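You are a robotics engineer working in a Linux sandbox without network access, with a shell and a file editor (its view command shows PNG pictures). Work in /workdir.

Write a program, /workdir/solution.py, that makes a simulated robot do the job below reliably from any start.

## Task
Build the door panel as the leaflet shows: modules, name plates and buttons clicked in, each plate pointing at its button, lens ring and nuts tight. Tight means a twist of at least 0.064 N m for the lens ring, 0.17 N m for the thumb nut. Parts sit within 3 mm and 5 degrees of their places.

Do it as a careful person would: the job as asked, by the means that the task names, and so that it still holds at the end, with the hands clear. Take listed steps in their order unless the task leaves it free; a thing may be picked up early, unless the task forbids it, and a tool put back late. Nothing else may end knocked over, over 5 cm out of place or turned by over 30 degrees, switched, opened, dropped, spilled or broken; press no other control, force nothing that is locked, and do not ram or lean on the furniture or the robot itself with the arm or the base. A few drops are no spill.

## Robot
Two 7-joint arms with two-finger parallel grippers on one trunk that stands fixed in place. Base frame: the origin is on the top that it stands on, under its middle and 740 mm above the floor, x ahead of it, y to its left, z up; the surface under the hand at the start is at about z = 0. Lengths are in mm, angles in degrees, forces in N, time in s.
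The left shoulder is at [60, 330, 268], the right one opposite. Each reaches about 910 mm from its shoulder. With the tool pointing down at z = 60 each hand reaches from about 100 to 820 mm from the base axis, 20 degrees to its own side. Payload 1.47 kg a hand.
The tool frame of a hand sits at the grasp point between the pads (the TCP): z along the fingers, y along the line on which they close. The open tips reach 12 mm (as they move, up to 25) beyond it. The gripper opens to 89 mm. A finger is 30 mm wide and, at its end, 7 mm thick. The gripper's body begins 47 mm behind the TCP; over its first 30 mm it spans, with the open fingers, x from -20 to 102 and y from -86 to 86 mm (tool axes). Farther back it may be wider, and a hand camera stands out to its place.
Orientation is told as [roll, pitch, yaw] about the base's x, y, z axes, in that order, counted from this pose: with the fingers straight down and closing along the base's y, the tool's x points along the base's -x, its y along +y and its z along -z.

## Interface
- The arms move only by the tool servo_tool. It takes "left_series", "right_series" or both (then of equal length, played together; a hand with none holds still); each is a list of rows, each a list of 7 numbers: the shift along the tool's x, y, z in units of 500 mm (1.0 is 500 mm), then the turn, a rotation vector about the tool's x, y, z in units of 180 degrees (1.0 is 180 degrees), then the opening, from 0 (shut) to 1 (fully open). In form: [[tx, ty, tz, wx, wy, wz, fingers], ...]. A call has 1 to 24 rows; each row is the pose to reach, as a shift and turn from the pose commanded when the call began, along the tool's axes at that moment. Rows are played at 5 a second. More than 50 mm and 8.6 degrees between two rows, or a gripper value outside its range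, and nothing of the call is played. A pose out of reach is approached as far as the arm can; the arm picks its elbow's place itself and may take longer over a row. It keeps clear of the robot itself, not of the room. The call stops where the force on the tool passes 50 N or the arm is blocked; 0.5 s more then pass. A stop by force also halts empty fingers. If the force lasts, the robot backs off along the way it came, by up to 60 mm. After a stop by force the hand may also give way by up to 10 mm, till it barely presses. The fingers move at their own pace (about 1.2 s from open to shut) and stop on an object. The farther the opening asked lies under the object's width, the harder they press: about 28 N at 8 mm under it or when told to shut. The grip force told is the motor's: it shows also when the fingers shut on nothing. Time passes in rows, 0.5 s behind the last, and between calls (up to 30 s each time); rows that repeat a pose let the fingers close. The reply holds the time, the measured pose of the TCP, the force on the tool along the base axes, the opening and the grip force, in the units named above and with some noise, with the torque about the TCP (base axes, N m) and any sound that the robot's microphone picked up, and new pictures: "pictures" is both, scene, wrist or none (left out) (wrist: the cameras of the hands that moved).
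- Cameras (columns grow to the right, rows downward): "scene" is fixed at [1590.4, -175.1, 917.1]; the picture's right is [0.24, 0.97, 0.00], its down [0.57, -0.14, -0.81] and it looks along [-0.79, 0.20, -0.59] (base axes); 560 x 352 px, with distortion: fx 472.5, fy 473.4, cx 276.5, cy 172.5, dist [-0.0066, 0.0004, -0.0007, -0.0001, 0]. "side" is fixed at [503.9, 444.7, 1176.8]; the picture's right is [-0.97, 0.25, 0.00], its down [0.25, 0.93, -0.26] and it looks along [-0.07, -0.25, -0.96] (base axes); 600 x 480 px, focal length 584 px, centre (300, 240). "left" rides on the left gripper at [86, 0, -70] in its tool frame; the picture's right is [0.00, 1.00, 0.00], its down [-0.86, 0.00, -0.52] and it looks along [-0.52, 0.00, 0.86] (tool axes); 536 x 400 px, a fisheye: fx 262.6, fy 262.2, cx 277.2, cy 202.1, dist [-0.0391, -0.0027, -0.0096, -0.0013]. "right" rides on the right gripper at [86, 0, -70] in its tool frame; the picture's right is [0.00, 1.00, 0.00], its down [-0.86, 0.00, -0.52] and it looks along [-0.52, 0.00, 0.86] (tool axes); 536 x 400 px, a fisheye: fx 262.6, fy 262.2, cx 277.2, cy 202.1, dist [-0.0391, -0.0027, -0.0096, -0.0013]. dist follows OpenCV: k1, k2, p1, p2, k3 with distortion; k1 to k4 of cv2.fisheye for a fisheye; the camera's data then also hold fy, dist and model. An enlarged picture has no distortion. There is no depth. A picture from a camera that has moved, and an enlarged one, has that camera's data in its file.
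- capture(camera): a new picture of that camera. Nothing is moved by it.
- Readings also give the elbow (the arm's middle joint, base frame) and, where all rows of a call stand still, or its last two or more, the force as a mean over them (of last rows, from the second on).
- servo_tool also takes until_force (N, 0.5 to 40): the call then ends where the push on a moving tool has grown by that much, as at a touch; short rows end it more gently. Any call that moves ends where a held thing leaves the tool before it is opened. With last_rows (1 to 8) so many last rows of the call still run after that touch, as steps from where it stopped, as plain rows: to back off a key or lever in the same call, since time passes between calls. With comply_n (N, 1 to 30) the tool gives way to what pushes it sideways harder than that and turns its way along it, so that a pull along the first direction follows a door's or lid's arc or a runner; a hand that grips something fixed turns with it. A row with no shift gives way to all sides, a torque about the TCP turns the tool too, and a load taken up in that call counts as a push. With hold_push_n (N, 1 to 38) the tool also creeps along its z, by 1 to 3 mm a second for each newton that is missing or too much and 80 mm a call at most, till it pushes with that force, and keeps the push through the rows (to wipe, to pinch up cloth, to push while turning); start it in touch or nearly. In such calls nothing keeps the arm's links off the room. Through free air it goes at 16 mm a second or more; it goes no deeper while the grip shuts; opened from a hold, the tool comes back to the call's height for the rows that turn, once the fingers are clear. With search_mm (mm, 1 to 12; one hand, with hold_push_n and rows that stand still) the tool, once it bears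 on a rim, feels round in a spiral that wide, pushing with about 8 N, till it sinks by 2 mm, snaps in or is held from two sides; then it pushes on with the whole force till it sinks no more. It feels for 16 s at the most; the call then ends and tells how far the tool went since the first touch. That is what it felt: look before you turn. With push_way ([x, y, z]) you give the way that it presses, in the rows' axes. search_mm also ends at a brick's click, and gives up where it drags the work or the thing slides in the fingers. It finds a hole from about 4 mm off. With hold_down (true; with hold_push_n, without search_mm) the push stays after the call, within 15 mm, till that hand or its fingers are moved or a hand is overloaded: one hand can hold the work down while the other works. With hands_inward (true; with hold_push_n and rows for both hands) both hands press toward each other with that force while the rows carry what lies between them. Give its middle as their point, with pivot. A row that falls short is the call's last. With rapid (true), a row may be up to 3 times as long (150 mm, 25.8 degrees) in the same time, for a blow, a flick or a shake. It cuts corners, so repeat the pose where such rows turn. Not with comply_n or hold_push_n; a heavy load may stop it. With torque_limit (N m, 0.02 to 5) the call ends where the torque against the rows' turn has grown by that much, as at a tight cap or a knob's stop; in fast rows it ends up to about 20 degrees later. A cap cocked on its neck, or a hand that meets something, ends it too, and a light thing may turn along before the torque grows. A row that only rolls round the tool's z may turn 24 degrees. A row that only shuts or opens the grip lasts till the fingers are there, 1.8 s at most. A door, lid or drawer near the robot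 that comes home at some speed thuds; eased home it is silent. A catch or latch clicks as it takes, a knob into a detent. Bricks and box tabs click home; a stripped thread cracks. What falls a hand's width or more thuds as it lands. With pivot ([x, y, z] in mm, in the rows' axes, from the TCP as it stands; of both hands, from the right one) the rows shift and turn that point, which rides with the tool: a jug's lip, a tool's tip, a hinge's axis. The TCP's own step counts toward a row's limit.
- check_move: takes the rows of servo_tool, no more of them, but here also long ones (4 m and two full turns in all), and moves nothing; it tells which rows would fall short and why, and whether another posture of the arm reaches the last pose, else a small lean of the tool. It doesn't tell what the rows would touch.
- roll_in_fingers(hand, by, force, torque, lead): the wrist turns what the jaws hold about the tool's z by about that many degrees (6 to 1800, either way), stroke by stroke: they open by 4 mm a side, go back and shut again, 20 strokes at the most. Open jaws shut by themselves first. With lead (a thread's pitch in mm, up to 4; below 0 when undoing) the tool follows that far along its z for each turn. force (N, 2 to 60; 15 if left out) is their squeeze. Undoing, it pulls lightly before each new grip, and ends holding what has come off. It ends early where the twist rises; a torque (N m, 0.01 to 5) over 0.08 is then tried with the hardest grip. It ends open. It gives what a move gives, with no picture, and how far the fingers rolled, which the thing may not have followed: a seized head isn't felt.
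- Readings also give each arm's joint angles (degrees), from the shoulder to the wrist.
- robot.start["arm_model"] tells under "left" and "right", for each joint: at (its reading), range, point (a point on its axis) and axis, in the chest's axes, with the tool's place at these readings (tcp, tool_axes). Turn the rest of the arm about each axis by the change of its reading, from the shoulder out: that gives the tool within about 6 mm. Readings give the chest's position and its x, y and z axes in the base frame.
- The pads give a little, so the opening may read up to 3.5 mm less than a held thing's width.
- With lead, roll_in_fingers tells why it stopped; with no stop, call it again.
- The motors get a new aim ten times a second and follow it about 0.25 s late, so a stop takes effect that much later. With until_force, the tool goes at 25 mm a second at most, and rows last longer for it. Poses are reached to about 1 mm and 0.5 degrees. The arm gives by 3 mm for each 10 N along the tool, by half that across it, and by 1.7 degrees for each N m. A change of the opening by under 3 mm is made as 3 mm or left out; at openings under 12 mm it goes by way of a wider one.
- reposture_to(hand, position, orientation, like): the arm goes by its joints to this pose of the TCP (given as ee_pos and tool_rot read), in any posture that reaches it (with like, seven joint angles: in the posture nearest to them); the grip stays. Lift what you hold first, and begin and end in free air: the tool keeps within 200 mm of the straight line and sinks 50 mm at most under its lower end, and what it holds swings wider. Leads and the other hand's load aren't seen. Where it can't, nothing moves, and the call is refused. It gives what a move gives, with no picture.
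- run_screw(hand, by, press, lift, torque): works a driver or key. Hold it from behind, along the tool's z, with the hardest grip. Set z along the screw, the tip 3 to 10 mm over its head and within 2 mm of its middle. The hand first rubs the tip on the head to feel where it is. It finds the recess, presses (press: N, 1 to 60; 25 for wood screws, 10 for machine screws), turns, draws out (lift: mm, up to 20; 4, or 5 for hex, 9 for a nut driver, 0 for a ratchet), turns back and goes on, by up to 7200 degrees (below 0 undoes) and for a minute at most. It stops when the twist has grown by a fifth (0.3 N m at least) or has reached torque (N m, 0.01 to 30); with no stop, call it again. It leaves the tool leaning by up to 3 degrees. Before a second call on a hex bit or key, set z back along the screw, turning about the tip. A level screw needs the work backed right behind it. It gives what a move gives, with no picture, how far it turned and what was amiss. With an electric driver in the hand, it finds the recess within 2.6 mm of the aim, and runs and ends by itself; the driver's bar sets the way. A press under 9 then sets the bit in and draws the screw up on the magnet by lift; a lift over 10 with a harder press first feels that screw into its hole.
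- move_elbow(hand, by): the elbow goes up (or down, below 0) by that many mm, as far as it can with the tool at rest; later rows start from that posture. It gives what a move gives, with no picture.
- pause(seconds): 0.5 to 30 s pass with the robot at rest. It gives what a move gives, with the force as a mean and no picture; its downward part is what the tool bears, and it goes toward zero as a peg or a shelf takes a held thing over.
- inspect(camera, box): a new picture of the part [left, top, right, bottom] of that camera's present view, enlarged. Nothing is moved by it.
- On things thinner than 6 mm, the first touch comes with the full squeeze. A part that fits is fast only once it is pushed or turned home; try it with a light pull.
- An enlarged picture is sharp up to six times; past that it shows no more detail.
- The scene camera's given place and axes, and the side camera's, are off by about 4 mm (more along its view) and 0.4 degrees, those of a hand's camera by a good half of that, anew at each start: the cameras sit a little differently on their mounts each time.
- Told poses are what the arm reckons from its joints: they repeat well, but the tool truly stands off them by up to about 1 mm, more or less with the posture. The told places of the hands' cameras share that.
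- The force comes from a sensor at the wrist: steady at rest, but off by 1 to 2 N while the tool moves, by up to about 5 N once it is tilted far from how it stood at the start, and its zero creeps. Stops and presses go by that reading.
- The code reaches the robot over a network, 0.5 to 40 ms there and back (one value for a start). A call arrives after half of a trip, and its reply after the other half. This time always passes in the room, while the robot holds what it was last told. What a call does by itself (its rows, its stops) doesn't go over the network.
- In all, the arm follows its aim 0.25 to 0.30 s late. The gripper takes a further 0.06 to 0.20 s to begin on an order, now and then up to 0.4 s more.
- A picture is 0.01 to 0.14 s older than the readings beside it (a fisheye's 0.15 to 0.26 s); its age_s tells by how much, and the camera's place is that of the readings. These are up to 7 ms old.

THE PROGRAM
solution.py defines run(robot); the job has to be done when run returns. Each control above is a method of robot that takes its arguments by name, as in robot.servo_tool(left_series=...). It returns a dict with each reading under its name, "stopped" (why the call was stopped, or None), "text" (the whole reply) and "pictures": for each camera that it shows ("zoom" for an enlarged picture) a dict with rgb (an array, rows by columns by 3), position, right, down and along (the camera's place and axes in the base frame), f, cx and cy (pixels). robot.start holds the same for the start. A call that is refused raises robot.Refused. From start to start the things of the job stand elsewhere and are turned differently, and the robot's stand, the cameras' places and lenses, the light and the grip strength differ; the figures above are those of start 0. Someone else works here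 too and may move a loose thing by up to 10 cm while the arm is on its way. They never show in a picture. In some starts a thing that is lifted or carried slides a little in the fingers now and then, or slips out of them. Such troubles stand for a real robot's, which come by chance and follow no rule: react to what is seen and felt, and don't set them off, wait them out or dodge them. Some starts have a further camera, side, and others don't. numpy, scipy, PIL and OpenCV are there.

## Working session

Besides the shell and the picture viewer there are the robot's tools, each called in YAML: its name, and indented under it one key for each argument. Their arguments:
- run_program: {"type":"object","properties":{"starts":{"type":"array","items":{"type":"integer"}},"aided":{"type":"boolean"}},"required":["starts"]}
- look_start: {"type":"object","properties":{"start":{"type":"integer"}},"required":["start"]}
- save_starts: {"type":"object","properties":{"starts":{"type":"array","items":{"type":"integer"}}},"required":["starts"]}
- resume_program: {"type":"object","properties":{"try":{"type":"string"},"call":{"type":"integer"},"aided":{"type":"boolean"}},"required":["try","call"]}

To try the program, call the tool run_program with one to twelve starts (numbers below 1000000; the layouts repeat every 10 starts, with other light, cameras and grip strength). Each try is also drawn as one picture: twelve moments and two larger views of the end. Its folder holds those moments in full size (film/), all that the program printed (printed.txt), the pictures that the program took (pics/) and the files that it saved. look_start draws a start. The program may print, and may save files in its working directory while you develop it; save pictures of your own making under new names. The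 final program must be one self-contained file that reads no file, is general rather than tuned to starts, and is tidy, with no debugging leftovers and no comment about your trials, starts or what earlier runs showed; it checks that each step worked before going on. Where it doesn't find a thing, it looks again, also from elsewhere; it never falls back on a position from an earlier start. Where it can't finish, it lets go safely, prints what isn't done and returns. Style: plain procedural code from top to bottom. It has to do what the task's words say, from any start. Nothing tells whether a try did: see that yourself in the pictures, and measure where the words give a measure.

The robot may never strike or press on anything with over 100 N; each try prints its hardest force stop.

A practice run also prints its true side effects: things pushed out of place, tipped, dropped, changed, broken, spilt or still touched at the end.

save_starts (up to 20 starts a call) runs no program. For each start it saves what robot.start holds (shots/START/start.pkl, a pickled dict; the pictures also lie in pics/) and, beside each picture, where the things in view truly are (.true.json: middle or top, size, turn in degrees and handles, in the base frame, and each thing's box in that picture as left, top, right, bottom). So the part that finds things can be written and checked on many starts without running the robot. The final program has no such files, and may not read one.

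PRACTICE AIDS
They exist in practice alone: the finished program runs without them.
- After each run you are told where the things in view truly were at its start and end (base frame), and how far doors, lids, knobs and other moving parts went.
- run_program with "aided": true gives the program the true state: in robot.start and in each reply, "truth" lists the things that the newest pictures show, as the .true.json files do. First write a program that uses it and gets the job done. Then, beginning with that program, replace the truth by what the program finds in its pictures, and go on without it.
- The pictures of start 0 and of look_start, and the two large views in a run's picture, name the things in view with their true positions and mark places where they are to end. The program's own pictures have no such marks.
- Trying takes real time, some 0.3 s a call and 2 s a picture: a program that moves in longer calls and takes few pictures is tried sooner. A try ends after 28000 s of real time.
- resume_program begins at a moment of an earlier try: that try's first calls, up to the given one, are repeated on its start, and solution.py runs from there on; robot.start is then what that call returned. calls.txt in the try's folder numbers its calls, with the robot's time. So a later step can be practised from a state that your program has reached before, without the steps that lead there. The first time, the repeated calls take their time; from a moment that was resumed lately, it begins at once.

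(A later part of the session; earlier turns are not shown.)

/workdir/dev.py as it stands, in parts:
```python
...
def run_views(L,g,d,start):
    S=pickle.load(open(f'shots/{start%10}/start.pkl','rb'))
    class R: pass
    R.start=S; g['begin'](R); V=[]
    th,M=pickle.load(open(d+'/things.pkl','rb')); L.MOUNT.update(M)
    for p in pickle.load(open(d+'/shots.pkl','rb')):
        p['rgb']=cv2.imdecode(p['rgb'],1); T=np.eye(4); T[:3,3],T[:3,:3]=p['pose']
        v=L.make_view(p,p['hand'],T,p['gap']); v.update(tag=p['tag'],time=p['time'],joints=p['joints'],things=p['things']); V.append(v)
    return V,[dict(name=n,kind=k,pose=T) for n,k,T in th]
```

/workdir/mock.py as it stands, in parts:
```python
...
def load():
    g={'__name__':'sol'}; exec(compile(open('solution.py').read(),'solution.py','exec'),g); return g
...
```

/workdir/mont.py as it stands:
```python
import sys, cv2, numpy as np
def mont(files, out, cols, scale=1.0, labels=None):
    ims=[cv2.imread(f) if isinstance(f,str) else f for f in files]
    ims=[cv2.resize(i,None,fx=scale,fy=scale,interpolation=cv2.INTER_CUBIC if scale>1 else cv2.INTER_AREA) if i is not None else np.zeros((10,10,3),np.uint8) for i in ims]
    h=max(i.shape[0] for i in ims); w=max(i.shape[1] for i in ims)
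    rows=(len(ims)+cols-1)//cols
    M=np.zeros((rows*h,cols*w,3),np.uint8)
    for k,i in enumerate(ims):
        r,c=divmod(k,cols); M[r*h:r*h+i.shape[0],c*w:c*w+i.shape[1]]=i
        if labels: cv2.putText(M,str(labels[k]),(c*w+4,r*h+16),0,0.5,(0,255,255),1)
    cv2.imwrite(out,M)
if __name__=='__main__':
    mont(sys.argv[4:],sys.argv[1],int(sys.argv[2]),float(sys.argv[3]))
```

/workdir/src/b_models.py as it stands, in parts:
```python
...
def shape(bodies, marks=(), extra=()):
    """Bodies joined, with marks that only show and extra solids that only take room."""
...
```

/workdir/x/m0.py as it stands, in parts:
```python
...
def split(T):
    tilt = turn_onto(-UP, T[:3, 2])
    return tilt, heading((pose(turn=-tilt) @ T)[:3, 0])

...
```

run_program:
  starts: [71,73,74,72]

```text
start 71: the program ran to its end; ended at 1454 s after 724 calls; force stops 0; side effects: none; picture: runs/029_start71/film.png
truly, at the start (base frame, mm): side rail middle [494.0, 70.0, 23.0], turned 135.0 degrees; end block middle [410.0, 304.0, 16.0], turned 123.0 degrees; side rail middle [610.0, 72.0, 23.0], turned -26.0 degrees; end block middle [291.0, 303.0, 18.0], turned 135.0 degrees; camera module middle [580.0, -191.0, 26.0], turned 135.0 degrees; speaker module middle [500.0, -300.0, 15.0], turned 2.0 degrees; reader module middle [641.0, -119.0, 23.0], turned -149.0 degrees; lens ring middle [701.0, -214.0, 14.0], turned -59.0 degrees; white name plate middle [65.0, 210.0, 9.0], turned 65.0 degrees; call button middle [290.0, 167.0, 16.0], turned 42.0 degrees; yellow name plate middle [237.0, 131.0, 16.0], turned 135.0 degrees; call button middle [242.0, 257.0, 16.0], turned -54.0 degrees; green name plate middle [194.0, 173.0, 16.0], turned 135.0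 degrees; call button middle [151.0, 269.0, 16.0], turned -112.0 degrees; thumb nut middle [228.0, 313.0, 16.0], turned -117.0 degrees; thumb nut middle [258.0, 415.0, 11.0], turned -141.0 degrees
truly, at the end (base frame, mm): side rail middle [400.0, -25.0, 53.0], turned 135.0 degrees; end block middle [523.0, -99.0, 48.0], turned -45.0 degrees; side rail middle [450.0, 24.0, 53.0], turned -45.0 degrees; end block middle [326.0, 98.0, 48.0], turned 135.0 degrees; camera module middle [496.0, -72.0, 38.0], turned 134.0 degrees; speaker module middle [459.0, -35.0, 35.0], turned 135.0 degrees; reader module middle [429.0, -3.0, 35.0], turned 135.0 degrees; lens ring middle [496.0, -72.0, 56.0], turned -154.0 degrees; white name plate middle [405.0, 34.0, 46.0], turned 135.0 degrees; call button middle [337.0, 62.0, 46.0], turned 121.0 degrees; yellow name plate middle [381.0, 58.0, 46.0], turned 135.0 degrees; call button middle [362.0, 38.0, 46.0], turned -33.0 degrees; green name plate middle [357.0, 82.0, 46.0], turned 136.0 degrees; call button middle [386.0, 14.0, 46.0], turned -29.0 degrees; thumb nut middle [323.0, 101.0, 66.0], turned 75.0 degrees; thumb nut middle [526.0, -102.0, 66.0], turned 1.0 degrees
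                                                                                                                                                                                                                                                                                                                                                                                                                                                                                                                                                                                                                                                                                                                                                                                                                                                                                                                                                                                                                                                                                                                                                                                                                                                                                                                                                                                                                                                                                                                                                                                                                                                                                                                                                                                                                                                                                                                                                                                                                                                                                                                                                                                                                                                                                                                                                                                                                                                                                                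                                                                      
end 1453.8 real 1860 done 16

start 73: the program ran to its end; ended at 1361 s after 842 calls; force stops 0; side effects: none; picture: runs/029_start73/film.png
truly, at the start (base frame, mm): side rail middle [582.0, 101.0, 15.0], turned 139.0 degrees; end block middle [247.0, 413.0, 10.0], turned 46.0 degrees; side rail middle [482.0, 53.0, 23.0], turned 107.0 degrees; end block middle [412.0, 227.0, 16.0], turned 124.0 degrees; camera module middle [552.0, -286.0, 26.0], turned 154.0 degrees; speaker module middle [592.0, -369.0, 21.0], turned -137.0 degrees; reader module middle [645.0, -102.0, 23.0], turned -176.0 degrees; lens ring middle [671.0, -196.0, 14.0], turned -54.0 degrees; white name plate middle [53.0, 157.0, 9.0], turned 146.0 degrees; call button middle [272.0, 146.0, 16.0], turned -51.0 degrees; yellow name plate middle [202.0, 95.0, 16.0], turned 135.0 degrees; call button middle [206.0, 156.0, 16.0], turned -38.0 degrees; green name plate middle [159.0, 138.0, 16.0], turned 135.0 degrees; call button middle [160.0, 191.0, 16.0], turned -155.0 degrees; thumb nut middle [216.0, 255.0, 16.0], turned 10.0 degrees; thumb nut middle [199.0, 354.0, 9.0], turned -68.0 degrees
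truly, at the end (base frame, mm): side rail middle [413.0, -11.0, 53.0], turned -45.0 degrees; end block middle [488.0, -134.0, 48.0], turned -45.0 degrees; side rail middle [364.0, -61.0, 53.0], turned 135.0 degrees; end block middle [291.0, 62.0, 48.0], turned 135.0 degrees; camera module middle [461.0, -108.0, 38.0], turned 134.0 degrees; speaker module middle [424.0, -71.0, 35.0], turned 135.0 degrees; reader module middle [393.0, -39.0, 35.0], turned 135.0 degrees; lens ring middle [461.0, -108.0, 56.0], turned -13.0 degrees; white name plate middle [370.0, -2.0, 46.0], turned 135.0 degrees; call button middle [326.0, 3.0, 46.0], turned 10.0 degrees; yellow name plate middle [346.0, 22.0, 46.0], turned 135.0 degrees; call button middle [302.0, 27.0, 46.0], turned 23.0 degrees; green name plate middle [322.0, 47.0, 46.0], turned 136.0 degrees; call button middle [350.0, -21.0, 46.0], turned 63.0 degrees; thumb nut middle [287.0, 66.0, 66.0], turned -18.0 degrees; thumb nut middle [139.0, 317.0, 8.0], turned 115.0 degrees
                                                                                                                                                                                                                                                                                                                                                                                                                                                                                                                                                                                                                                                                                                                                                                                                                                                                                                                                                                                                                                                                                                                                                                                                                                                                                                                                                                                                             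                                                                                                                                                                                                                                                                                                                                                                                                                                                                                                                                                                                                                                                                                                                                                                                                                                                                                                                                                                                                                                                                                                                                                         
end 1360.9 real 1699 done 15

start 74: the program ran to its end; ended at 1917 s after 1390 calls; force stops 1, the hardest at 73 N; side effects: none; picture: runs/029_start74/film.png
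truly, at the start (base frame, mm): side rail middle [494.0, 0.0, 23.0], turned 135.0 degrees; end block middle [416.0, 234.0, 10.0], turned 46.0 degrees; side rail middle [611.0, 17.0, 21.0], turned 127.0 degrees; end block middle [307.0, 275.0, 18.0], turned -82.0 degrees; camera module middle [578.0, -311.0, 26.0], turned -149.0 degrees; speaker module middle [484.0, -431.0, 15.0], turned -71.0 degrees; reader module middle [647.0, -148.0, 23.0], turned -81.0 degrees; lens ring middle [708.0, -224.0, 14.0], turned -55.0 degrees; white name plate middle [67.0, 72.0, 8.0], turned -141.0 degrees; call button middle [294.0, 132.0, 16.0], turned 146.0 degrees; yellow name plate middle [237.0, 60.0, 16.0], turned 135.0 degrees; call button middle [252.0, 153.0, 16.0], turned -149.0 degrees; green name plate middle [194.0, 103.0, 16.0], turned 135.0 degrees; call button middle [166.0, 200.0, 16.0], turned 14.0 degrees; thumb nut middle [210.0, 264.0, 16.0], turned -96.0 degrees; thumb nut middle [182.0, 314.0, 8.0], turned -31.0 degrees
truly, at the end (base frame, mm): side rail middle [400.0, -96.0, 53.0], turned 135.0 degrees; end block middle [326.0, 29.0, 48.0], turned 135.0 degrees; side rail middle [450.0, -46.0, 53.0], turned -45.0 degrees; end block middle [524.0, -171.0, 48.0], turned -45.0 degrees; camera module middle [496.0, -143.0, 38.0], turned 134.0 degrees; speaker module middle [459.0, -106.0, 35.0], turned -45.0 degrees; reader module middle [429.0, -74.0, 35.0], turned 135.0 degrees; lens ring middle [496.0, -143.0, 56.0], turned -33.0 degrees; white name plate middle [405.0, -37.0, 46.0], turned 135.0 degrees; call button middle [362.0, -32.0, 46.0], turned -134.0 degrees; yellow name plate middle [381.0, -13.0, 46.0], turned 136.0 degrees; call button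 middle [337.0, -8.0, 46.0], turned -68.0 degrees; green name plate middle [357.0, 11.0, 46.0], turned 135.0 degrees; call button middle [386.0, -56.0, 46.0], turned 97.0 degrees; thumb nut middle [210.0, 264.0, 16.0], turned -96.0 degrees; thumb nut middle [182.0, 314.0, 8.0], turned -31.0 degrees
                                                                                                                                                                                                                                                                                                                                                                                                                                                                                                                                                                                                                                                                                                                                                                                                                                                                                                                                                                                                                                                                                                                                                                                                                                                                                                                                                                                                                                                                                                                                                                                                                                                                                                                                                                                                                                                                                                                                                                                                                                                                                                                                                                                    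                                                                                                                                                                                                                                                                                                                                                                                  
end 1917.0 real 2112 done 13

start 72: the program ran to its end; ended at 1968 s after 1313 calls; force stops 1, the hardest at 70 N; side effects: none; picture: runs/029_start72/film.png
truly, at the start (base frame, mm): side rail middle [494.0, 70.0, 23.0], turned 135.0 degrees; end block middle [477.0, 153.0, 18.0], turned -142.0 degrees; side rail middle [649.0, 69.0, 15.0], turned -40.0 degrees; end block middle [291.0, 303.0, 18.0], turned 135.0 degrees; camera module middle [578.0, -223.0, 26.0], turned -39.0 degrees; speaker module middle [608.0, -330.0, 20.0], turned 145.0 degrees; reader module middle [697.0, -91.0, 23.0], turned -168.0 degrees; lens ring middle [693.0, -198.0, 14.0], turned 25.0 degrees; white name plate middle [105.0, 186.0, 13.0], turned 90.0 degrees; call button middle [283.0, 177.0, 16.0], turned 135.0 degrees; yellow name plate middle [237.0, 131.0, 16.0], turned 135.0 degrees; call button middle [240.0, 219.0, 16.0], turned 135.0 degrees; green name plate middle [194.0, 173.0, 16.0], turned 135.0 degrees; call button middle [163.0, 258.0, 16.0], turned 59.0 degrees; thumb nut middle [201.0, 324.0, 16.0], turned 128.0 degrees; thumb nut middle [391.0, 310.0, 9.0], turned -63.0 degrees
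truly, at the end (base frame, mm): side rail middle [399.0, -25.0, 53.0], turned 135.0 degrees; end block middle [524.0, -99.0, 48.0], turned -44.0 degrees; side rail middle [449.0, 25.0, 53.0], turned -45.0 degrees; end block middle [327.0, 99.0, 48.0], turned 135.0 degrees; camera module middle [496.0, -72.0, 38.0], turned -46.0 degrees; speaker module middle [459.0, -35.0, 35.0], turned 135.0 degrees; reader module middle [428.0, -4.0, 35.0], turned -45.0 degrees; lens ring middle [496.0, -72.0, 56.0], turned 85.0 degrees; white name plate middle [405.0, 34.0, 46.0], turned 135.0 degrees; call button middle [337.0, 62.0, 46.0], turned -164.0 degrees; yellow name plate middle [381.0, 58.0, 46.0], turned 135.0 degrees; call button middle [361.0, 38.0, 46.0], turned -164.0 degrees; green name plate middle [357.0, 82.0, 46.0], turned 136.0 degrees; call button middle [385.0, 14.0, 46.0], turned 158.0 degrees; thumb nut middle [323.0, 101.0, 66.0], turned 78.0 degrees; thumb nut middle [486.0, -93.0, 63.0], turned -51.0 degrees
                                                                                                                                                                                                                                                                                                                                                                                                                                                                                                                                                                                                                                                                                                                                                                                                                                                                                                                                                                                                                                                                                                                                                                                                                                                                                                                                                                                                             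                                                                                                                                                                                                                                                                                                                                                                                                                                                                                                                                                                                                                                                                                                                                                                                                                                                                                                                                                                                                                                                                                                                                                         
end 1968.2 real 2220 done 15
```

```bash
cd /workdir; cat lg.py; for s in 71 73; do echo == $s; ./lg.py runs/029_start$s | cut -c1-230 | grep -v "^[a-z ]* t=" | head -40; done
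```

```text
#!/usr/bin/env python3
# ./lg.py RUN_DIR [t0 [t1]] : compact log; with times, all notes in that span
import sys,re
L=[l.rstrip() for l in open(sys.argv[1]+'/printed.txt') if l.strip()]; a=[float(x) for x in sys.argv[2:]]+[1e9]; t=0; ref=0; out=[]
for l in L:
    m=re.match(r'\s+(\d+) (\D+?) (-?[\d.]+) d\[(.*?)\]',l) or re.search(r' t=(\d+)',l)
    if m: t=float(m[1])
    if len(a)>1 and not a[0]<=t<=a[1]: continue
    if l.startswith('   refused'):
        ref+=1
        if ref==1: out.append(l[:125])
        continue
    if ref>1: out.append(f'   (+{ref-1} refused)')
    ref=0
    if len(a)==1 and m and m.lastindex==4:
        d=[float(x) for x in m[4].split()]; k=m[2]; v=float(m[3]); lat=(d[0]**2+d[1]**2)**.5
        if k=='confirm' and v>.4 and lat<2.5 or k=='grip' and abs(v)<2.5 or k=='in hand' and v>.33 and lat<1.3 and abs(d[2])<1.5 or k=='panel' and v>.15 or k=='seated' and v>.3 and lat<1 or k=='touch' or k=='press' and 'limit' not in l or k=='roll' and 'TIGHT' not in l: continue
        if k=='search': out[-1]+=' +S' if 'it sank' in l else ' +S?'+l[l.find('d['):][:16]; continue
        if k=='roll': out[-1]+=' R'+re.search(r'rolled: (\S+)',l)[1]; continue
        if k=='press': out[-1]+=' LIM'+re.search(r'limit at (\d+)',l)[1]; continue
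    out.append(re.sub(r' real=\d+| tip\[.*?\]','',re.sub(r'(?<=\S) +',' ',l))[:170])
print('\n'.join(out[:150]))
== 71
   174 reader 0.76 d[ 640.1 -119.4 8. ] r[ 0. -0. -149.1]
   174 camera 0.68 d[ 579. -190.5 8. ] r[ 0. 0. 135.]
   174 speaker 0.68 d[ 499.4 -299.3 0. ] r[ -0. -0. -178.5]
   174 rail 0.61 d[495.8 70.8 8. ] r[ -0. 0. 135.]
   174 block 0.58 d[287.3 305.8 8. ] r[ -0. -0. 135.1]
   174 block 0.58 d[406.4 307. 6.2] r[ 2.3 8.5 123.1]
   174 rail 0.53 d[610.4 71.9 9.4] r[ -0.1 -0.5 -26.2]
   220 button 0.61 d[150.2 268.9 7.5] r[ -0. -0. -44.6]
   220 nut 0.59 d[228. 312.6 8. ] r[ -0. 0. 135.1]
   220 green plate 0.57 d[194.3 172.6 8. ] r[ -0. -0. 135.]
   220 button 0.55 d[242.3 255.9 7.5] r[ -0. 0. -44.9]
   220 ring 0.54 d[ 699.9 -213.9 8. ] r[ 0. -0. -45.]
   220 yellow plate 0.54 d[236.5 130.4 8. ] r[ 0. 0. 135.2]
   220 button 0.51 d[289.7 166.2 7.5] r[ -0. 0. 134.9]
   220 white plate 0.51 d[ 68. 216.2 9. ] r[ 43.4 -82.2 43.4]
   220 nut 0.49 d[263.2 408.6 11.5] r[ 39.5 -102.8 -102.8]
   refused: right 30 (row 21: the arm would meet the other arm; short by 30.0 mm and 0.0 degrees; no clear [ 45.  13. -15. 11
   (+3 refused)
   refused: right 17 (row 1: the arm would meet the other arm; short by 24.0 mm and 0.0 degrees; another p [ 74.  22.  17. 11
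   (+2 refused)
   507 in hand 0.33 d[-0.2 -0. -0.2] r[-0. 0. -0.]
   540 in hand 0.19 d[ 0.1 0. -0. ] r[ 0. -0.1 0. ]
   577 in hand 0.33 d[-0.1 -0. -0. ] r[-0. 0.2 0. ]
   974 seated 0.26 d[ 0. -0.1 1.7] r[-0. 0.3 0.1]
   1217 in hand 0.32 d[ 0.3 -0. 0.2] r[ 0. -0.3 -0. ]
   1250 panel 0.00 d[-0. 0. 0.] r[-0. -0. 0.] R114.0 R46.0 R1.0
end 1453.8 real 1860 done 16
== 73
   163 reader 0.78 d[ 644.3 -102.7 8. ] r[ 0. -0. -176.3]
   163 camera 0.58 d[ 550.7 -285.6 8.3] r[ 0.3 -0.1 -25.6]
   163 block 0.54 d[249.5 416.5 0. ] r[-0. -0. 46.5]
   163 rail 0.50 d[482.4 52.2 7.6] r[ -0.1 -0.3 106.6]
   163 block 0.50 d[407.9 230. 5.6] r[ 3.5 8. 124.1]
   163 rail 0.39 d[582.2 100.7 0. ] r[ -0. 0. 139.5]
   228 ring 0.68 d[ 670.2 -196.5 8. ] r[ -0. 0. -45.2]
   228 button 0.57 d[160. 190.9 7.5] r[ -0. -0. -45.1]
   228 white plate 0.54 d[ 56.6 162.8 9. ] r[ 94.7 48.5 -94.7]
   228 button 0.52 d[272.1 146.5 7.5] r[ 0. 0. 134.9]
   228 nut 0.51 d[216.5 254.2 8. ] r[ 0. 0. 135.]
   228 button 0.50 d[206.5 156. 7.5] r[ 0. 0. 135.1]
   228 green plate 0.49 d[158.7 138.2 8. ] r[ 0. 0. 135.1]
   228 yellow plate 0.48 d[201.4 95.2 8. ] r[ 0. 0. 135.]
   228 nut 0.47 d[200.6 353.1 1.6] r[-12.3 4.5 134.7]
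   374 speaker 0.58 d[ 593.6 -365.9 7.4] r[ 20.9 8.7 -135.7]
   427 grip -10.10 d[-0.2 -0. 0. ] r[ 0.1 0.3 -0.3]
reader: the fingers did not close on the reader
   450 reader 0.80 d[569.3 -70.9 8. ] r[ -0. -0. -173.9]
   479 in hand 0.63 d[-0.4 -0.1 3.7] r[-0.1 -0.3 0. ]
   refused: right 12 (row 12: the arm would meet the other arm; short by 5.0 mm and 2.0 degrees; no clear  [ 27.   7.  28. 12
   (+43 refused)
button: the right hand finds no free way
block: the block slipped out of the fingers
   1021 block 0.56 d[250.4 415.3 0. ] r[-0. -0. 42.7]
   1062 panel 0.07 d[ 0. 0.2 -0. ] r[-0. -0. 0.]
   1075 panel 0.08 d[ 0.2 -0.1 -0. ] r[-0. 0. -0.]
nut: the fingers met something on the way to the nut
   refused: right 24 (row 1: the arm would meet the other arm; short by 0.0 mm and 7.0 degrees; another po [ 54.  35.  26.  9
   (+3 refused) R308.0 R0.0
nut: the nut slipped out of the fingers
   1331 nut 0.46 d[138. 317.6 16. ] r[ -68.9 -166.3 0. ]
nut: no hand can take the nut
nut: no hand can take the nut
nut: no hand can take the nut
nut: no hand can take the nut
nut: no hand can take the nut
nut: no hand can take the nut
nut: no hand can take the nut
Giving up: no hand can take the nut. Not in place: nut
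```

```bash
cd /workdir && echo == 74; ./lg.py runs/029_start74 900 1500 | cut -c1-230 | head -70
```

```text
== 74
   907 in hand 0.53 d[-0.3 0. 0. ] r[ 0. -0.2 0. ]
   907 panel 0.45 d[ 0.3 0.5 -0.1] r[ 0. -0. 0.]
   914 touch 0.00 d[ 0.5 0. -0.3] r[0.1 0.4 0.1] row 10 : TOUCH F[0.1, -0.3, 0.1]
   918 panel 0.57 d[-0.1 0.3 0.3] r[0. 0. 0.]
   918 seated 0.52 d[ 0.1 0.2 -0.2] r[ 0.1 -0.2 -0. ]
block t=918 right c1.2 w32 A[ 68 651 48 0 0 -60] B[ 19 492 81 0 0 26]
   932 confirm 0.65 d[ 1.4 0.6 -0. ] r[-0. 0. -0.2]
   937 grip -0.30 d[ 0.3 -0.6 -0. ] r[0.1 0.1 0.1]
   943 in hand 0.52 d[0.2 0.1 0.2] r[-0. 0. 0.1]
   943 panel 0.14 d[-0. -0.4 0. ] r[-0. -0. -0.]
   951 touch 0.00 d[ 0.5 0.3 12.5] r[-0.1 0.1 -0.1] row 19 : TOUCH F[0.6, -0.4, 0.7]
   956 search 0.00 d[ 2.2 -0.5 0.5] r[0. 0.2 0.2] since the first touch: [0.5, -1.8, -12.0] | row 2 : it sank and bears again, or is held from two sides F[0.0, -0.2, 0.5]
   960 panel 0.28 d[-0.4 0.1 0. ] r[-0. -0. -0.]
   960 seated 0.10 d[ 0.1 0.1 24.7] r[-0.1 0.2 0.1]
block: the block is not in its seat
block t=1054 left c1.0 w32 A[-14 371 38 0 0 -30] B[-49 397 80 0 0 94]
   1062 confirm 0.51 d[0.2 0.3 0. ] r[ 0. 0. -0.1]
   1068 grip -0.30 d[-0.1 -0.8 0.2] r[ 0. 0. -0.1]
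   1075 in hand 0.52 d[ 0. -0. 0.] r[-0. -0. 0.1]
   1075 panel 0.49 d[ 0. -0.4 0.1] r[-0. -0. -0.]
   1081 touch 0.00 d[ 0.2 0.5 -0. ] r[ 0. -0. 0.3] F[0.4, -0.6, 0.0]
   1084 panel 0.52 d[-0.4 -0. 0.3] r[-0. -0. 0.]
   1084 seated 0.35 d[0.3 0.1 0.1] r[0.8 0.6 0.2]
block: the block is not in sight
block: the block is not in sight
block: the block is not in sight
block: the block is not in sight
block: the block is not in sight
block: the block is not in sight
block: the block is not in sight
block: the block is not in sight
Giving up: the block is not in sight. Not in place: block, nut, nut
end 1917.0 real 2112 done 13
```

```bash
cd /workdir && echo == 72; ./lg.py runs/029_start72 | cut -c1-200 | grep -v "^[a-z ]* t=" | tail -n +17 | head -40; echo == 74; ./lg.py runs/029_start74 | cut -c1-200 | grep -v "^[a-z ]* t=" | tail -n +17 | head -22; grep -n -i "force\|stop" runs/029_start7[24]/calls.txt | head
```

```text
== 72
   341 grip -9.50 d[-0.2 -0.1 -0. ] r[ 0.2 0.1 -0.3]
reader: the fingers did not close on the reader
   355 reader 0.63 d[ 647.5 -140.6 8. ] r[ -0. -0. -169.2]
   416 confirm 0.55 d[ 2.6 -0.3 0. ] r[ 0. 0. -0.1] +S R711.0 R1.0
   628 confirm 0.54 d[ 2.4 -0.7 0. ] r[ 0. -0. -0.] +S
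rail: the rail is not in its seat
rail: the fingers met something on the way to the rail
rail: the rail lies the other way round
   923 panel 0.15 d[ 0. 0.5 -0.1] r[0. 0. 0.]
   934 seated 0.21 d[ 0. -0.1 0.1] r[-0.1 0.4 -0.6]
   1207 in hand 0.35 d[-1.4 -0. 2.1] r[0. 0.8 0. ]
nut: the nut does not get tight
   1259 confirm 0.03 d[-1.7 0.8 -0. ] r[-0. 0. 0.]
nut: the nut is not where it was
nut: the nut is not in sight
nut: the nut is not in sight
nut: the nut is not in sight
nut: the nut is not in sight
nut: the nut is not in sight
nut: the nut is not in sight
Giving up: the nut is not in sight. Not in place: nut
end 1968.2 real 2220 done 15
== 74
camera: the camera did not click in
   400 panel 0.06 d[ 0. -0.1 -0. ] r[ 0. -0. 0.]
   reposture REFUSED right [ 136. -25. -108.] [23. 9. 0.] True 128.0 +S R714.0 R1.0
   reposture off right [95. -1. -5.] [40. -1. 50.] [68. -1. 22.] False +S
   943 panel 0.14 d[-0. -0.4 0. ] r[-0. -0. -0.] +S
   960 seated 0.10 d[ 0.1 0.1 24.7] r[-0.1 0.2 0.1]
block: the block is not in its seat
block: the block is not in sight
block: the block is not in sight
block: the block is not in sight
block: the block is not in sight
block: the block is not in sight
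block: the block is not in sight
block: the block is not in sight
block: the block is not in sight
Giving up: the block is not in sight. Not in place: block, nut, nut
end 1917.0 real 2112 done 13
```

```bash
cd /workdir && echo 72; ./lg.py runs/029_start72 740 880 | cut -c1-210 | head -40;  ./lg.py runs/029_start72 1190 1262 | cut -c1-250; echo 74;  ./lg.py runs/029_start74 225 345 | cut -c1-170
```

```text
72
   740 press 0.00 d[ 0.2 0.1 -1.7] r[-0.2 0.1 0.1] F[0.4, -0.4, 2.5]
   741 press 0.00 d[ 0.5 0. -1.6] r[-0.2 0.1 0.1] F[-0.6, -1.7, 6.5]
   742 press 0.00 d[ 0.6 -0.1 -1.6] r[-0.2 0.1 0. ] F[-2.1, -3.1, 12.3]
   743 press 0.00 d[ 0.6 -0.1 -1.5] r[-0.2 0.1 0. ] F[-4.0, -5.9, 18.6]
   744 press 0.00 d[ 0.5 -0.2 -1.4] r[-0.2 0.3 0.1] F[-3.7, -7.0, 23.7]
   745 press 1.00 d[-0.1 -0.2 -0.5] r[-0.1 0.5 0. ] heard: snap | F[-4.4, -6.6, 26.6]
rail t=746 left c0.4 w3 A[-31 505 50 0 0 -14] B[-47 491 81 0 0 2]
   760 confirm 0.53 d[0.2 0.2 0. ] r[ 0. -0. 0.1]
   765 grip -0.30 d[ 0.1 -0.6 0.3] r[ 0. -0.4 0.2]
   770 in hand 0.45 d[ 1.2 0. -0.2] r[-0. -0.2 0.2]
   770 panel 0.32 d[-0.1 0.2 -0. ] r[-0. -0. -0.1]
   777 touch 0.00 d[-1. 0.6 0.1] r[ 0.4 -0.5 -0.2] row 11 : TOUCH F[1.1, -0.3, 0.7]
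   782 panel 0.35 d[-0.1 -0.1 -0. ] r[-0. -0. -0.1]
   782 seated 0.42 d[-0.4 0. 2. ] r[ 1.5 0.6 180. ]
rail: the rail is not in its seat
rail t=782 right c0.4 w3 A[ 42 462 83 -1 0 93] B[ 42 451 81 0 0 -87]
   796 confirm 0.42 d[ 0.5 1.7 -0. ] r[ 0. -0. 0.6]
rail: the fingers met something on the way to the rail
rail t=801 right c1.1 w3 A[ 42 463 83 -1 0 -86] B[ 42 451 81 0 0 93]
   808 confirm 0.50 d[-1. -2. -0.] r[ -0.1 -0. 179.5]
rail: the rail lies the other way round
rail t=808 left c0.4 w3 A[-23 646 42 0 0 -17] B[-37 495 81 0 0 -7]
   823 confirm 0.51 d[0.5 0.4 0. ] r[-0. 0.1 -0.2]
   828 grip -0.30 d[ 0. -0.4 0.1] r[-0.2 0.2 0.4]
   832 in hand 0.54 d[ 0.9 0. -0.1] r[-0. -0.6 0.2]
   832 panel 0.24 d[ 0.2 0.1 -0. ] r[ 0. -0. 0.]
   837 touch 0.00 d[ 0.6 -0.1 0.1] r[0.2 0.3 0.2] row 11 : TOUCH F[1.4, -1.4, -0.3]
   841 panel 0.32 d[ 0.3 -0.5 -0.1] r[ 0. -0. 0.]
   841 seated 0.45 d[-0. 0.1 -0. ] r[0. 0.1 0.3]
rail t=841 left c4.1 w3 A[-47 490 82 0 -1 2] B[-47 491 81 0 0 2]
   843 confirm 0.54 d[-0.9 -0.1 -0. ] r[-0. -0. -0.2]
   848 grip -0.30 d[0.2 0.3 0.3] r[-0.1 0. -0. ]
   852 in hand 0.38 d[ 0.8 0. -0. ] r[ 0. -0.7 0.2]
   852 panel 0.26 d[-0.2 -0.1 -0.1] r[-0. -0. 0.]
   858 touch 0.00 d[-0.3 0.3 2.1] r[ 0.2 -0.2 -0.1] row 11 : TOUCH F[1.9, -1.4, -0.5]
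   863 panel 0.30 d[-0.2 0.1 -0.1] r[-0. 0. 0.]
   863 seated 0.60 d[-0.1 0. 0.2] r[-0.1 -0. 0.1]
block t=863 right c0.5 w32 A[ 70 676 41 0 0 -25] B[ 59 505 75 0 0 -14]
   878 confirm 0.52 d[0.5 0.3 0.1] r[ 0.1 -0. 0.2]
   1195 confirm 0.43 d[ 0.8 0.2 -0. ] r[ 0. 0. -0.]
   1200 grip 0.10 d[-0.4 1. 0.3] r[ 0.2 -0.4 -0. ]
   1207 in hand 0.35 d[-1.4 -0. 2.1] r[0. 0.8 0. ]
   1207 panel 0.37 d[-0.4 -0.1 -0. ] r[ 0. -0. -0.]
   1213 touch 0.00 d[ 0.7 -0.6 7.5] r[-0.2 0.3 0.4] row 8 : TOUCH F[0.8, -0.7, 0.2]
   1232 roll 0.00 d[-1.5 2.7 -2.3] r[ -1.4 -0.6 119.8] fingers rolled: 60.0 | strokes: 1 | stopped: the grip shut on nothing F[0.8, -0.9, -0.9]
   1234 roll 0.00 d[-1.5 2.7 -2.3] r[ -1.4 -0.6 119.8] fingers rolled: 0.0 | strokes: 0 | stopped: the jaws are shut, and hold nothing F[0.7, -0.8, -0.9]
   1236 roll 0.00 d[-1.5 2.7 -2.3] r[ -1.4 -0.6 119.8] fingers rolled: 0.0 | strokes: 0 | stopped: the jaws are shut, and hold nothing F[0.9, -0.8, -0.9]
   1238 roll 0.00 d[-1.5 2.7 -2.3] r[ -1.4 -0.6 119.8] fingers rolled: 0.0 | strokes: 0 | stopped: the jaws are shut, and hold nothing F[0.7, -1.0, -0.8]
   1240 roll 0.00 d[-1.5 2.7 -2.3] r[ -1.4 -0.6 119.8] fingers rolled: 0.0 | strokes: 0 | stopped: the jaws are shut, and hold nothing F[0.8, -0.8, -0.7]
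   1242 roll 0.00 d[-1.5 2.7 -2.3] r[ -1.4 -0.6 119.8] fingers rolled: 0.0 | strokes: 0 | stopped: the jaws are shut, and hold nothing F[0.7, -0.9, -0.8]
   1244 roll 0.00 d[-1.5 2.7 -2.3] r[ -1.4 -0.6 119.8] fingers rolled: 0.0 | strokes: 0 | stopped: the jaws are shut, and hold nothing F[0.7, -0.9, -0.8]
nut: the nut does not get tight
nut t=1246 right c0.1 w23 A[ 26 519 96 0 0 -91] B[ 26 519 92 0 0 109]
   1259 confirm 0.03 d[-1.7 0.8 -0. ] r[-0. 0. 0.]
nut: the nut is not where it was
nut: the nut is not in sight
nut: the nut is not in sight
nut: the nut is not in sight
nut: the nut is not in sight
nut: the nut is not in sight
nut: the nut is not in sight
Giving up: the nut is not in sight. Not in place: nut
end 1968.2 real 2220 done 15
74
   293 button 0.59 d[165.8 201.8 7.5] r[ -0. -0. 134.9]
   293 white plate 0.54 d[67.2 73.3 0. ] r[ 0. -0. -140.6]
   293 nut 0.54 d[181.6 314.3 0. ] r[ -0. 0. 134.9]
   293 nut 0.53 d[210. 264.1 8. ] r[ 0. 0. 135.]
   293 ring 0.52 d[ 707.7 -224.4 8. ] r[ 0. 0. 135.1]
   293 button 0.51 d[293.8 133.2 7.5] r[ -0. 0. 135.]
   293 button 0.50 d[252.2 154.3 7.5] r[ -0. 0. 135.1]
   293 yellow plate 0.49 d[237. 61.7 8. ] r[ -0. -0. 135.]
   293 green plate 0.46 d[194.4 104. 8. ] r[ 0. 0. 135.3]
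camera t=293 right c1.6 w54 A[ 3 530 49 0 0 28] B[ 22 480 65 0 0 -67]
   338 confirm 0.68 d[0.1 0. 0. ] r[-0. -0. 0.1]
   343 grip -0.10 d[-0.2 -0.2 -0.1] r[-0.1 0.2 -0.2]
```

```bash
cd /workdir && ./lg.py runs/029_start74 345 440 | cut -c1-170; cat > shot.py <<'E'
#!/usr/bin/env python3
# ./shot.py RUN t0 t1 [tagpart] : montage of the shots in that span, with known things drawn
import sys,cv2,pickle,numpy as np
S=pickle.load(open(sys.argv[1]+'/shots.pkl','rb')); spans=[a.split(':') for a in sys.argv[2:]]
c=[(i,s) for i,s in enumerate(S) if any(float(a[0])<=s['time']<=float(a[1]) and (len(a)<3 or a[2] in s['tag']) for a in spans)][:12]
print([(i,s['tag'].split('<')[0],s['hand'][0],round(s['time'])) for i,s in c]); w=400 if len(c)>6 else 500; n=4 if len(c)>6 else 3
ims=[cv2.putText(cv2.resize(cv2.imdecode(s['rgb'],1)[...,::-1],(w,w)).copy(),f"{i} {s['time']:.0f}",(5,20),0,.7,(0,0,255),2) for i,s in c]
ims+=[ims[0]*0]*(-len(ims)%n); cv2.imwrite('v/a.png',np.vstack([np.hstack(ims[k:k+n]) for k in range(0,len(ims),n)]))
E
chmod +x shot.py; ./shot.py runs/029_start72 769:783 1206:1208 1258:1260
```

```text
   349 in hand 0.57 d[-0.2 0.2 -0.3] r[ 0.1 -0.6 0. ]
   349 panel 0.31 d[-0.1 0.6 0.2] r[ 0. -0. -0.]
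   353 touch 0.00 d[-0.4 -0.3 14.8] r[-0.4 -0.4 0. ] row 10 : TOUCH F[-1.6, -0.1, -1.3]
   359 search 0.00 d[-0.2 -0. 6. ] r[-0.7 -0.3 1.2] since the first touch: [0.1, -0.4, -5.5] | row 2 : it sank and bears again, or is held from two sides F[-1.1, 0.3, 0.1
   362 panel 0.39 d[-0.2 0.5 0.1] r[ 0. 0. -0.]
   362 seated 0.54 d[-0. -0.2 5.1] r[-0.9 -0.1 0.4]
   365 press 0.00 d[ 0.1 -0.3 -6.4] r[ 0.3 -0.1 0.1] F[-1.1, -0.3, 2.6]
   366 press 0.00 d[ 0.1 -1. -6.1] r[ 0.3 -0.2 0.1] F[-3.3, -1.1, 7.1]
   368 press 0.00 d[-0.1 -0.8 -5.4] r[ 0.5 -0. -0.2] F[-2.2, -0.1, 10.3]
   369 press 0.00 d[-0.2 -1.8 -4.6] r[ 0.6 -0. -0.2] F[-4.2, -1.0, 15.6]
   370 press 0.00 d[-0.3 -2.1 -3.7] r[ 0.5 -0. -0.1] F[-6.7, -1.5, 21.6]
camera: the camera did not click in
camera t=373 left c1.6 w54 A[-47 654 66 1 0 3] B[-47 654 65 0 0 2]
   392 confirm 0.62 d[-0.6 -2. -0. ] r[0. 0. 0.3]
   396 grip -0.10 d[ 0.5 1.1 -0.4] r[-0.2 -0. 0. ]
   400 in hand 0.52 d[ 0. -0.1 0.3] r[-0.1 0.3 0.1]
   400 panel 0.06 d[ 0. -0.1 -0. ] r[ 0. -0. 0.]
   405 touch 0.00 d[-0.8 -0.4 8.6] r[-0.2 0.1 -0.2] row 14 : TOUCH F[3.4, -2.2, -3.9]
   409 panel 0.46 d[ 0.2 0.1 -0.2] r[ 0. -0. 0.]
   409 seated 0.56 d[-0.1 0.1 6.3] r[0.8 0.7 0.1]
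   411 press 0.00 d[ 0.5 -0.3 -7.6] r[ 0.1 0.2 -0.4] F[-0.5, 0.9, 2.2]
   412 press 0.00 d[ 0.8 0.1 -6.3] r[ 0.1 0.2 -0.4] F[-1.6, 1.5, 4.7]
   413 press 0.00 d[ 0.6 0.1 -5.8] r[ 0.1 0.3 -0.4] F[-2.6, 2.0, 7.6]
   414 press 0.00 d[ 0.3 0.2 -5.3] r[ 0.1 0.4 -0.4] F[-3.1, 3.1, 10.7]
   415 press 0.00 d[ 0.3 0.2 -4.8] r[ 0.2 0.4 -0.4] F[-4.6, 4.9, 14.7]
   416 press 0.00 d[ 1. -0.1 -3. ] r[ 0.3 0.4 -0.4] F[-1.2, 1.7, 13.8]
   418 press 0.00 d[ 1. -0.3 -1.6] r[ 0.2 0.6 -0.4] F[-3.5, 4.0, 18.6]
   419 press 0.00 d[ 1.1 0. -3. ] r[ 0.3 0.7 -0.4] F[-4.6, 5.7, 23.4]
   421 press 1.00 d[1. 0.1 0.4] r[ 0.2 0.7 -0.4] heard: snap F[-2.4, 2.8, 20.6]
speaker t=423 right c1.7 w54 A[-14 440 43 13 8 -57] B[ 29 460 67 14 4 -74]
   439 confirm 0.75 d[0.3 0.3 0. ] r[-0. -0.1 0. ]
[(98, 'measure', 'l', 770), (99, 'sight_panel', 'l', 770), (100, 'sight_panel', 'l', 782), (124, 'measure', 'l', 1207), (125, 'sight_panel', 'l', 1207), (126, 'confirm', 'r', 1259)]
```

View /workdir/v/a.png

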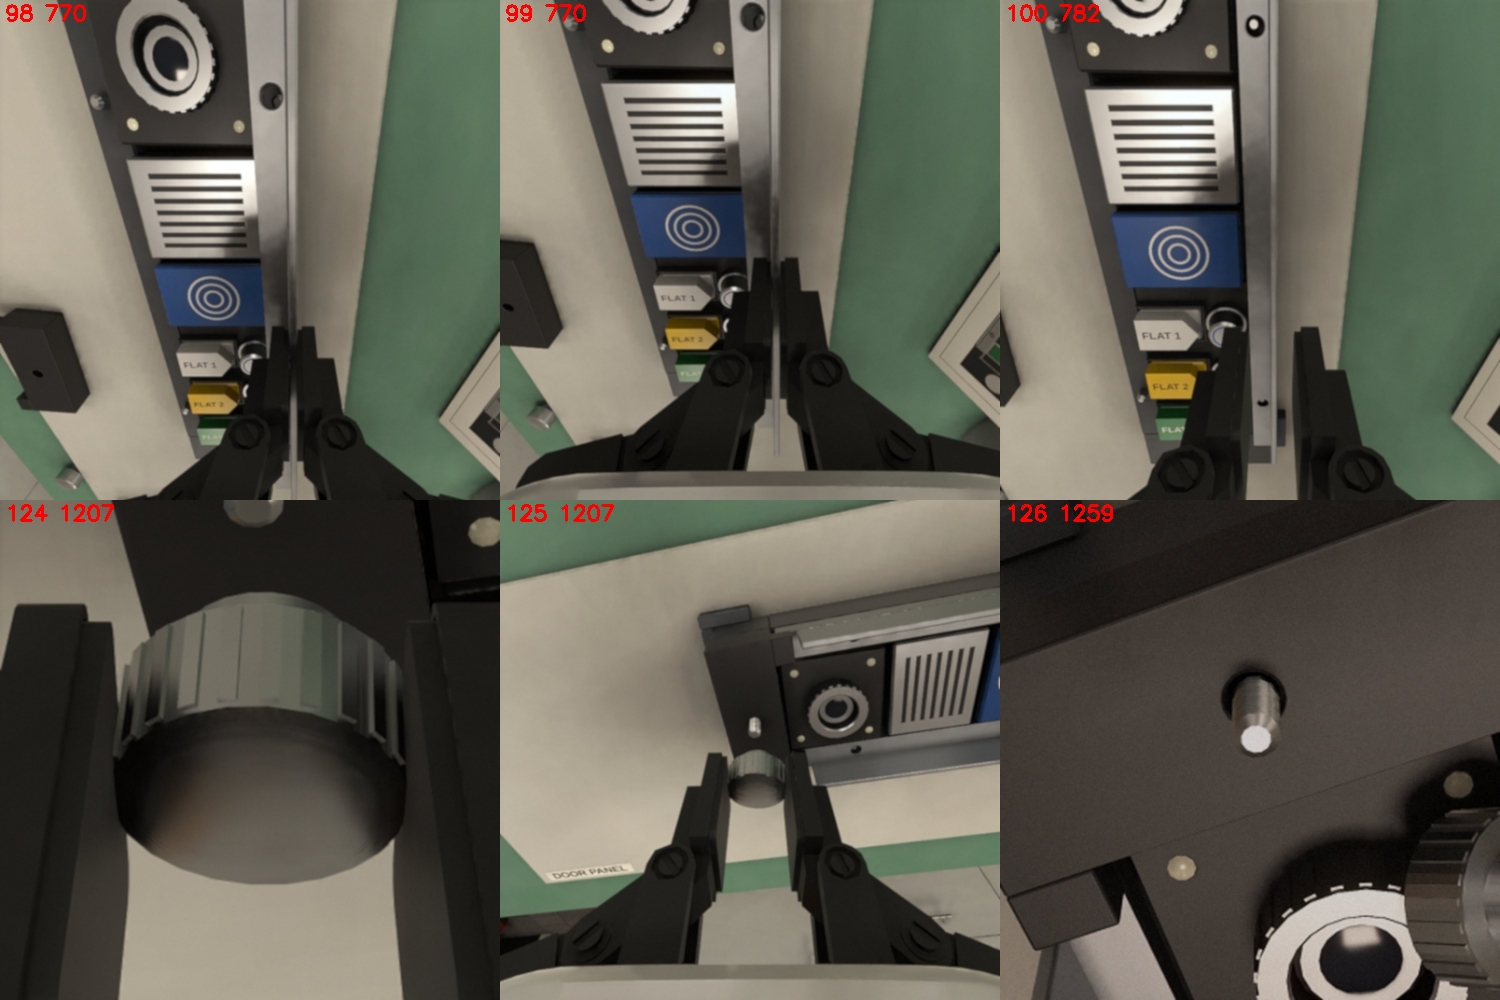

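```bash
cd /workdir && sed -n '/^def run_views/,/^def compare/p' dev.py | head -50; for r in runs/025* runs/029*; do awk '/^nut t=/{f=1} /^(block|rail|button) t=/{f=0} f&&/nut t=|in hand|touch|search|roll|seated|grip/' $r/printed.txt | sed 's/  */ /g; s/row [0-9]* : TOUCH//; s/| strokes.*stopped//' | cut -c1-135 | grep -v "jaws are shut\|TIGHT"; echo; done
```

```text
def run_views(L,g,d,start):
    S=pickle.load(open(f'shots/{start%10}/start.pkl','rb'))
    class R: pass
    R.start=S; g['begin'](R); V=[]
    th,M=pickle.load(open(d+'/things.pkl','rb')); L.MOUNT.update(M)
    for p in pickle.load(open(d+'/shots.pkl','rb')):
        p['rgb']=cv2.imdecode(p['rgb'],1); T=np.eye(4); T[:3,3],T[:3,:3]=p['pose']
        v=L.make_view(p,p['hand'],T,p['gap']); v.update(tag=p['tag'],time=p['time'],joints=p['joints'],things=p['things']); V.append(v)
    return V,[dict(name=n,kind=k,pose=T) for n,k,T in th]
nut t=872 real=946 right c0.1 w23 tip[-0. 0. 4.6] A[ 75 610 38 0 0 -100] B[ 54 446 92 0 0 -99]
 892 grip -0.40 d[-0.6 -0.1 0.3] r[0.4 0.2 0. ] 
 896 in hand 0.49 d[ 0.1 0. -1.2] r[ 0. -1.8 -0. ] 
 902 touch 0.00 d[-0. -0.1 7.2] r[-0.1 0.1 -0.2] hardest press of base, trunk or arm so far: 41 N |  F[0.0, 0.0, 0.9]
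 963 roll 0.00 d[0.8 0.4 2.8] r[-0.6 -0.1 50.5] hardest press of base, trunk or arm so far: 41 N | fingers rolled: 950.0 | strokes: 6 F
 1024 roll 0.00 d[ 0.6 -0.5 4.7] r[-0.7 -0. 50.5] hardest press of base, trunk or arm so far: 41 N | fingers rolled: 900.0 | strokes: 6
 1062 seated 0.41 d[-0. 0. -0.1] r[ 0. 0. -0.] 
nut t=1062 real=1213 right c0.1 w23 tip[-0. 0. 4.6] A[ 78 661 30 0 0 -103] B[ 19 492 92 0 0 -104]
 1070 grip -0.40 d[-0. -0.1 -0.8] r[-0.1 -0. -0.3] 
 1076 in hand 0.45 d[-0.5 0. -0.2] r[0. 0.5 0. ] 
 1080 touch 0.00 d[-0.6 -0.6 6.1] r[-0.2 -0.3 0.3] hardest press of base, trunk or arm so far: 41 N |  F[0.2, -0.4, 0.9]
 1141 roll 0.00 d[-0.2 0.1 2.3] r[ 0.1 0.2 60.2] hardest press of base, trunk or arm so far: 41 N | fingers rolled: 960.0 | strokes: 6 
 1203 roll 0.00 d[-0.1 -0.3 4.4] r[ 0.2 0.3 60.5] hardest press of base, trunk or arm so far: 41 N | fingers rolled: 900.0 | strokes: 6
 1242 seated 0.25 d[-0. 0. -0.4] r[-0. -0. 0.] 

nut t=974 real=1259 right c0.1 w23 tip[-0. 0. 4.6] A[ 75 664 38 0 0 40] B[ 59 505 92 0 0 -104]
 995 grip -0.10 d[ 0.1 -0.1 -0.3] r[0.2 0.1 0.1] 
 1003 in hand 0.47 d[-0.2 -0. -0.2] r[-0. 0.1 0. ] 
 1009 touch 0.00 d[0.3 0.1 6.1] r[-0.2 -0. -0.1]  F[0.9, 0.9, -2.1]
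 1070 roll 0.00 d[-0.3 -1.1 -2.1] r[ -0.1 0.4 -60.3] fingers rolled: 960.0 | strokes: 6 F[0.6, -0.7, 0.2]
 1131 roll 0.00 d[-0.2 -0.3 -4.5] r[ 0.8 0.5 -50.9] fingers rolled: 890.0 | strokes: 6 F[0.3, -0.8, -0.1]
 1184 seated 0.36 d[-0. 0. -0.1] r[ 0. -0.1 0. ] 
nut t=1184 real=1521 left c10.4 w23 tip[-6.1 0. 3.2] A[ 27 215 35 -46 -4 -71] B[-15 313 38 -42 -16 111]
 1210 grip 0.20 d[-0.1 -0.4 0.6] r[ 0. -0. 0.2] 
 1217 in hand 0.32 d[ 0.3 -0. 0.2] r[ 0. -0.3 -0. ] 
nut t=1224 real=1553 right c0.1 w23 tip[-0. 0. 4.6] A[ 61 631 38 0 0 34] B[ 26 519 92 0 0 109]
 1245 grip -0.10 d[-0.3 -0.1 -0.1] r[-0. 0.1 0.1] 
 1250 in hand 0.45 d[-0. -0. -0.1] r[-0. -0. 0.] 
 1255 touch 0.00 d[ 0.5 -0.4 5.9] r[ 0.5 -0.1 -0. ]  F[1.8, 0.2, -2.0]
 1320 roll 0.00 d[ 0.1 -0.6 -2.2] r[-1. -0.2 89.7] fingers rolled: 1170.0 | strokes: 7 F[0.6, -1.0, -0.1]
 1381 roll 0.00 d[ 0. -0.6 -6.3] r[-1. 0.6 89.2] fingers rolled: 900.0 | strokes: 6 F[0.3, -0.9, 0.1]
 1420 roll 0.00 d[-0.3 -0.9 -7. ] r[ -0.9 0.6 148. ] fingers rolled: 60.0 | strokes: 1 F[0.5, -0.8, -0.1]
 1449 seated 0.34 d[ 0. 0. -0.2] r[-0. 0. -0.] 

nut t=934 real=1234 right c1.2 w23 tip[-0. 0. 4.6] A[ 78 669 38 0 0 -83] B[ 59 505 92 0 0 -104]
 957 grip 0.10 d[-0.4 -0.1 0.5] r[-0. 0.1 0. ] 
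 962 in hand 0.47 d[-0. -0. -0.1] r[-0. -0.1 0. ] 
 968 touch 0.00 d[1.3 0.1 5.6] r[ 0.2 -0.1 -0. ]  F[0.9, -0.4, -0.4]
 1028 roll 0.00 d[-2.1 0.6 -2.5] r[ 0.1 0.1 -50.1] fingers rolled: 950.0 | strokes: 6 F[1.0, -0.6, -0.5]
 1088 roll 0.00 d[-1.8 -0.1 -5. ] r[ -0. -0.2 -50.7] fingers rolled: 900.0 | strokes: 6 F[1.0, -0.3, -0.9]
 1133 roll 0.00 d[-1.5 -0.3 -6.3] r[ -0.2 -0.4 -48. ] fingers rolled: 60.0 | strokes: 1 F[0.7, -0.4, -0.9]
 1182 seated 0.45 d[0. 0. 0.3] r[-0. 0. 0.] 
nut t=1182 real=1557 left c2.4 w23 tip[-0. 0. 9.1] A[ -3 333 35 0 2 -102] B[ -43 635 97 0 0 -102]
 1200 grip 0.10 d[-0.4 1. 0.3] r[ 0.2 -0.4 -0. ] 
 1207 in hand 0.35 d[-1.4 -0. 2.1] r[0. 0.8 0. ] 
 1213 touch 0.00 d[ 0.7 -0.6 7.5] r[-0.2 0.3 0.4]  F[0.8, -0.7, 0.2]
 1232 roll 0.00 d[-1.5 2.7 -2.3] r[ -1.4 -0.6 119.8] fingers rolled: 60.0 : the grip shut on nothing F[0.8, -0.9, -0.9]
nut t=1246 real=1613 right c0.1 w23 tip[-0. 0. 4.6] A[ 26 519 96 0 0 -91] B[ 26 519 92 0 0 109]

nut t=1075 real=1362 right c0.1 w23 tip[-0. 0. 4.6] A[ 75 605 38 0 0 80] B[ 60 456 92 0 0 -105]
nut t=1096 real=1377 right c0.8 w23 tip[-0. 0. 4.6] A[ 75 604 38 0 0 -100] B[ 60 456 92 0 0 -105]
 1108 grip -0.10 d[ 0. -0.2 0.2] r[ 0.1 -0. 0.3] 
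 1113 in hand 0.47 d[-0.2 -0. -0.2] r[-0. 0.1 0. ] 
 1119 touch 0.00 d[0.2 0. 6.1] r[-0.2 0.2 -0.2]  F[0.4, 1.5, -2.7]
 1179 roll 0.00 d[-0.3 0. -3. ] r[ -0.1 0.4 -50. ] fingers rolled: 950.0 | strokes: 6 F[-0.3, 0.2, -0.9]
 1240 roll 0.00 d[ 0. -0.1 -5.6] r[ 0.3 0.1 -50. ] fingers rolled: 900.0 | strokes: 6 F[-0.1, -0.3, -1.0]
 1290 seated 0.41 d[ 0. -0. -0.4] r[ 0.1 -0.1 0. ] 
nut t=1290 real=1631 right c2.7 w23 tip[12.3 0. 12.5] A[ 79 700 36 16 -11 -124] B[ 63 582 43 -28 -11 112]
 1304 grip -0.10 d[ 0.2 -0.5 -0.3] r[-0.5 -0.3 -0.2] 
```

```bash
cd /workdir && ./shot.py runs/029_start74 399:401 942:961 ; cp v/a.png v/b.png; ./shot.py runs/029_start72 1260:1420:find_on_panel; python3 -c "
import cv2,numpy as np
a,b=cv2.imread('v/b.png'),cv2.imread('v/a.png'); a=cv2.resize(a,None,fx=.8,fy=.8); b=cv2.resize(b,None,fx=1200/b.shape[1],fy=1200/b.shape[1]); cv2.imwrite('v/a.png',np.vstack([a,b]))"
```

```text
[(68, 'measure', 'l', 400), (69, 'sight_panel', 'l', 400), (116, 'measure', 'r', 943), (117, 'sight_panel', 'r', 943), (118, 'sight_panel', 'r', 960)]
[(145, 'study', 'r', 1329), (146, 'study', 'r', 1331), (147, 'study', 'l', 1343), (148, 'study', 'l', 1346), (149, 'study', 'l', 1348), (166, 'study', 'r', 1409), (167, 'study', 'r', 1411)]
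```

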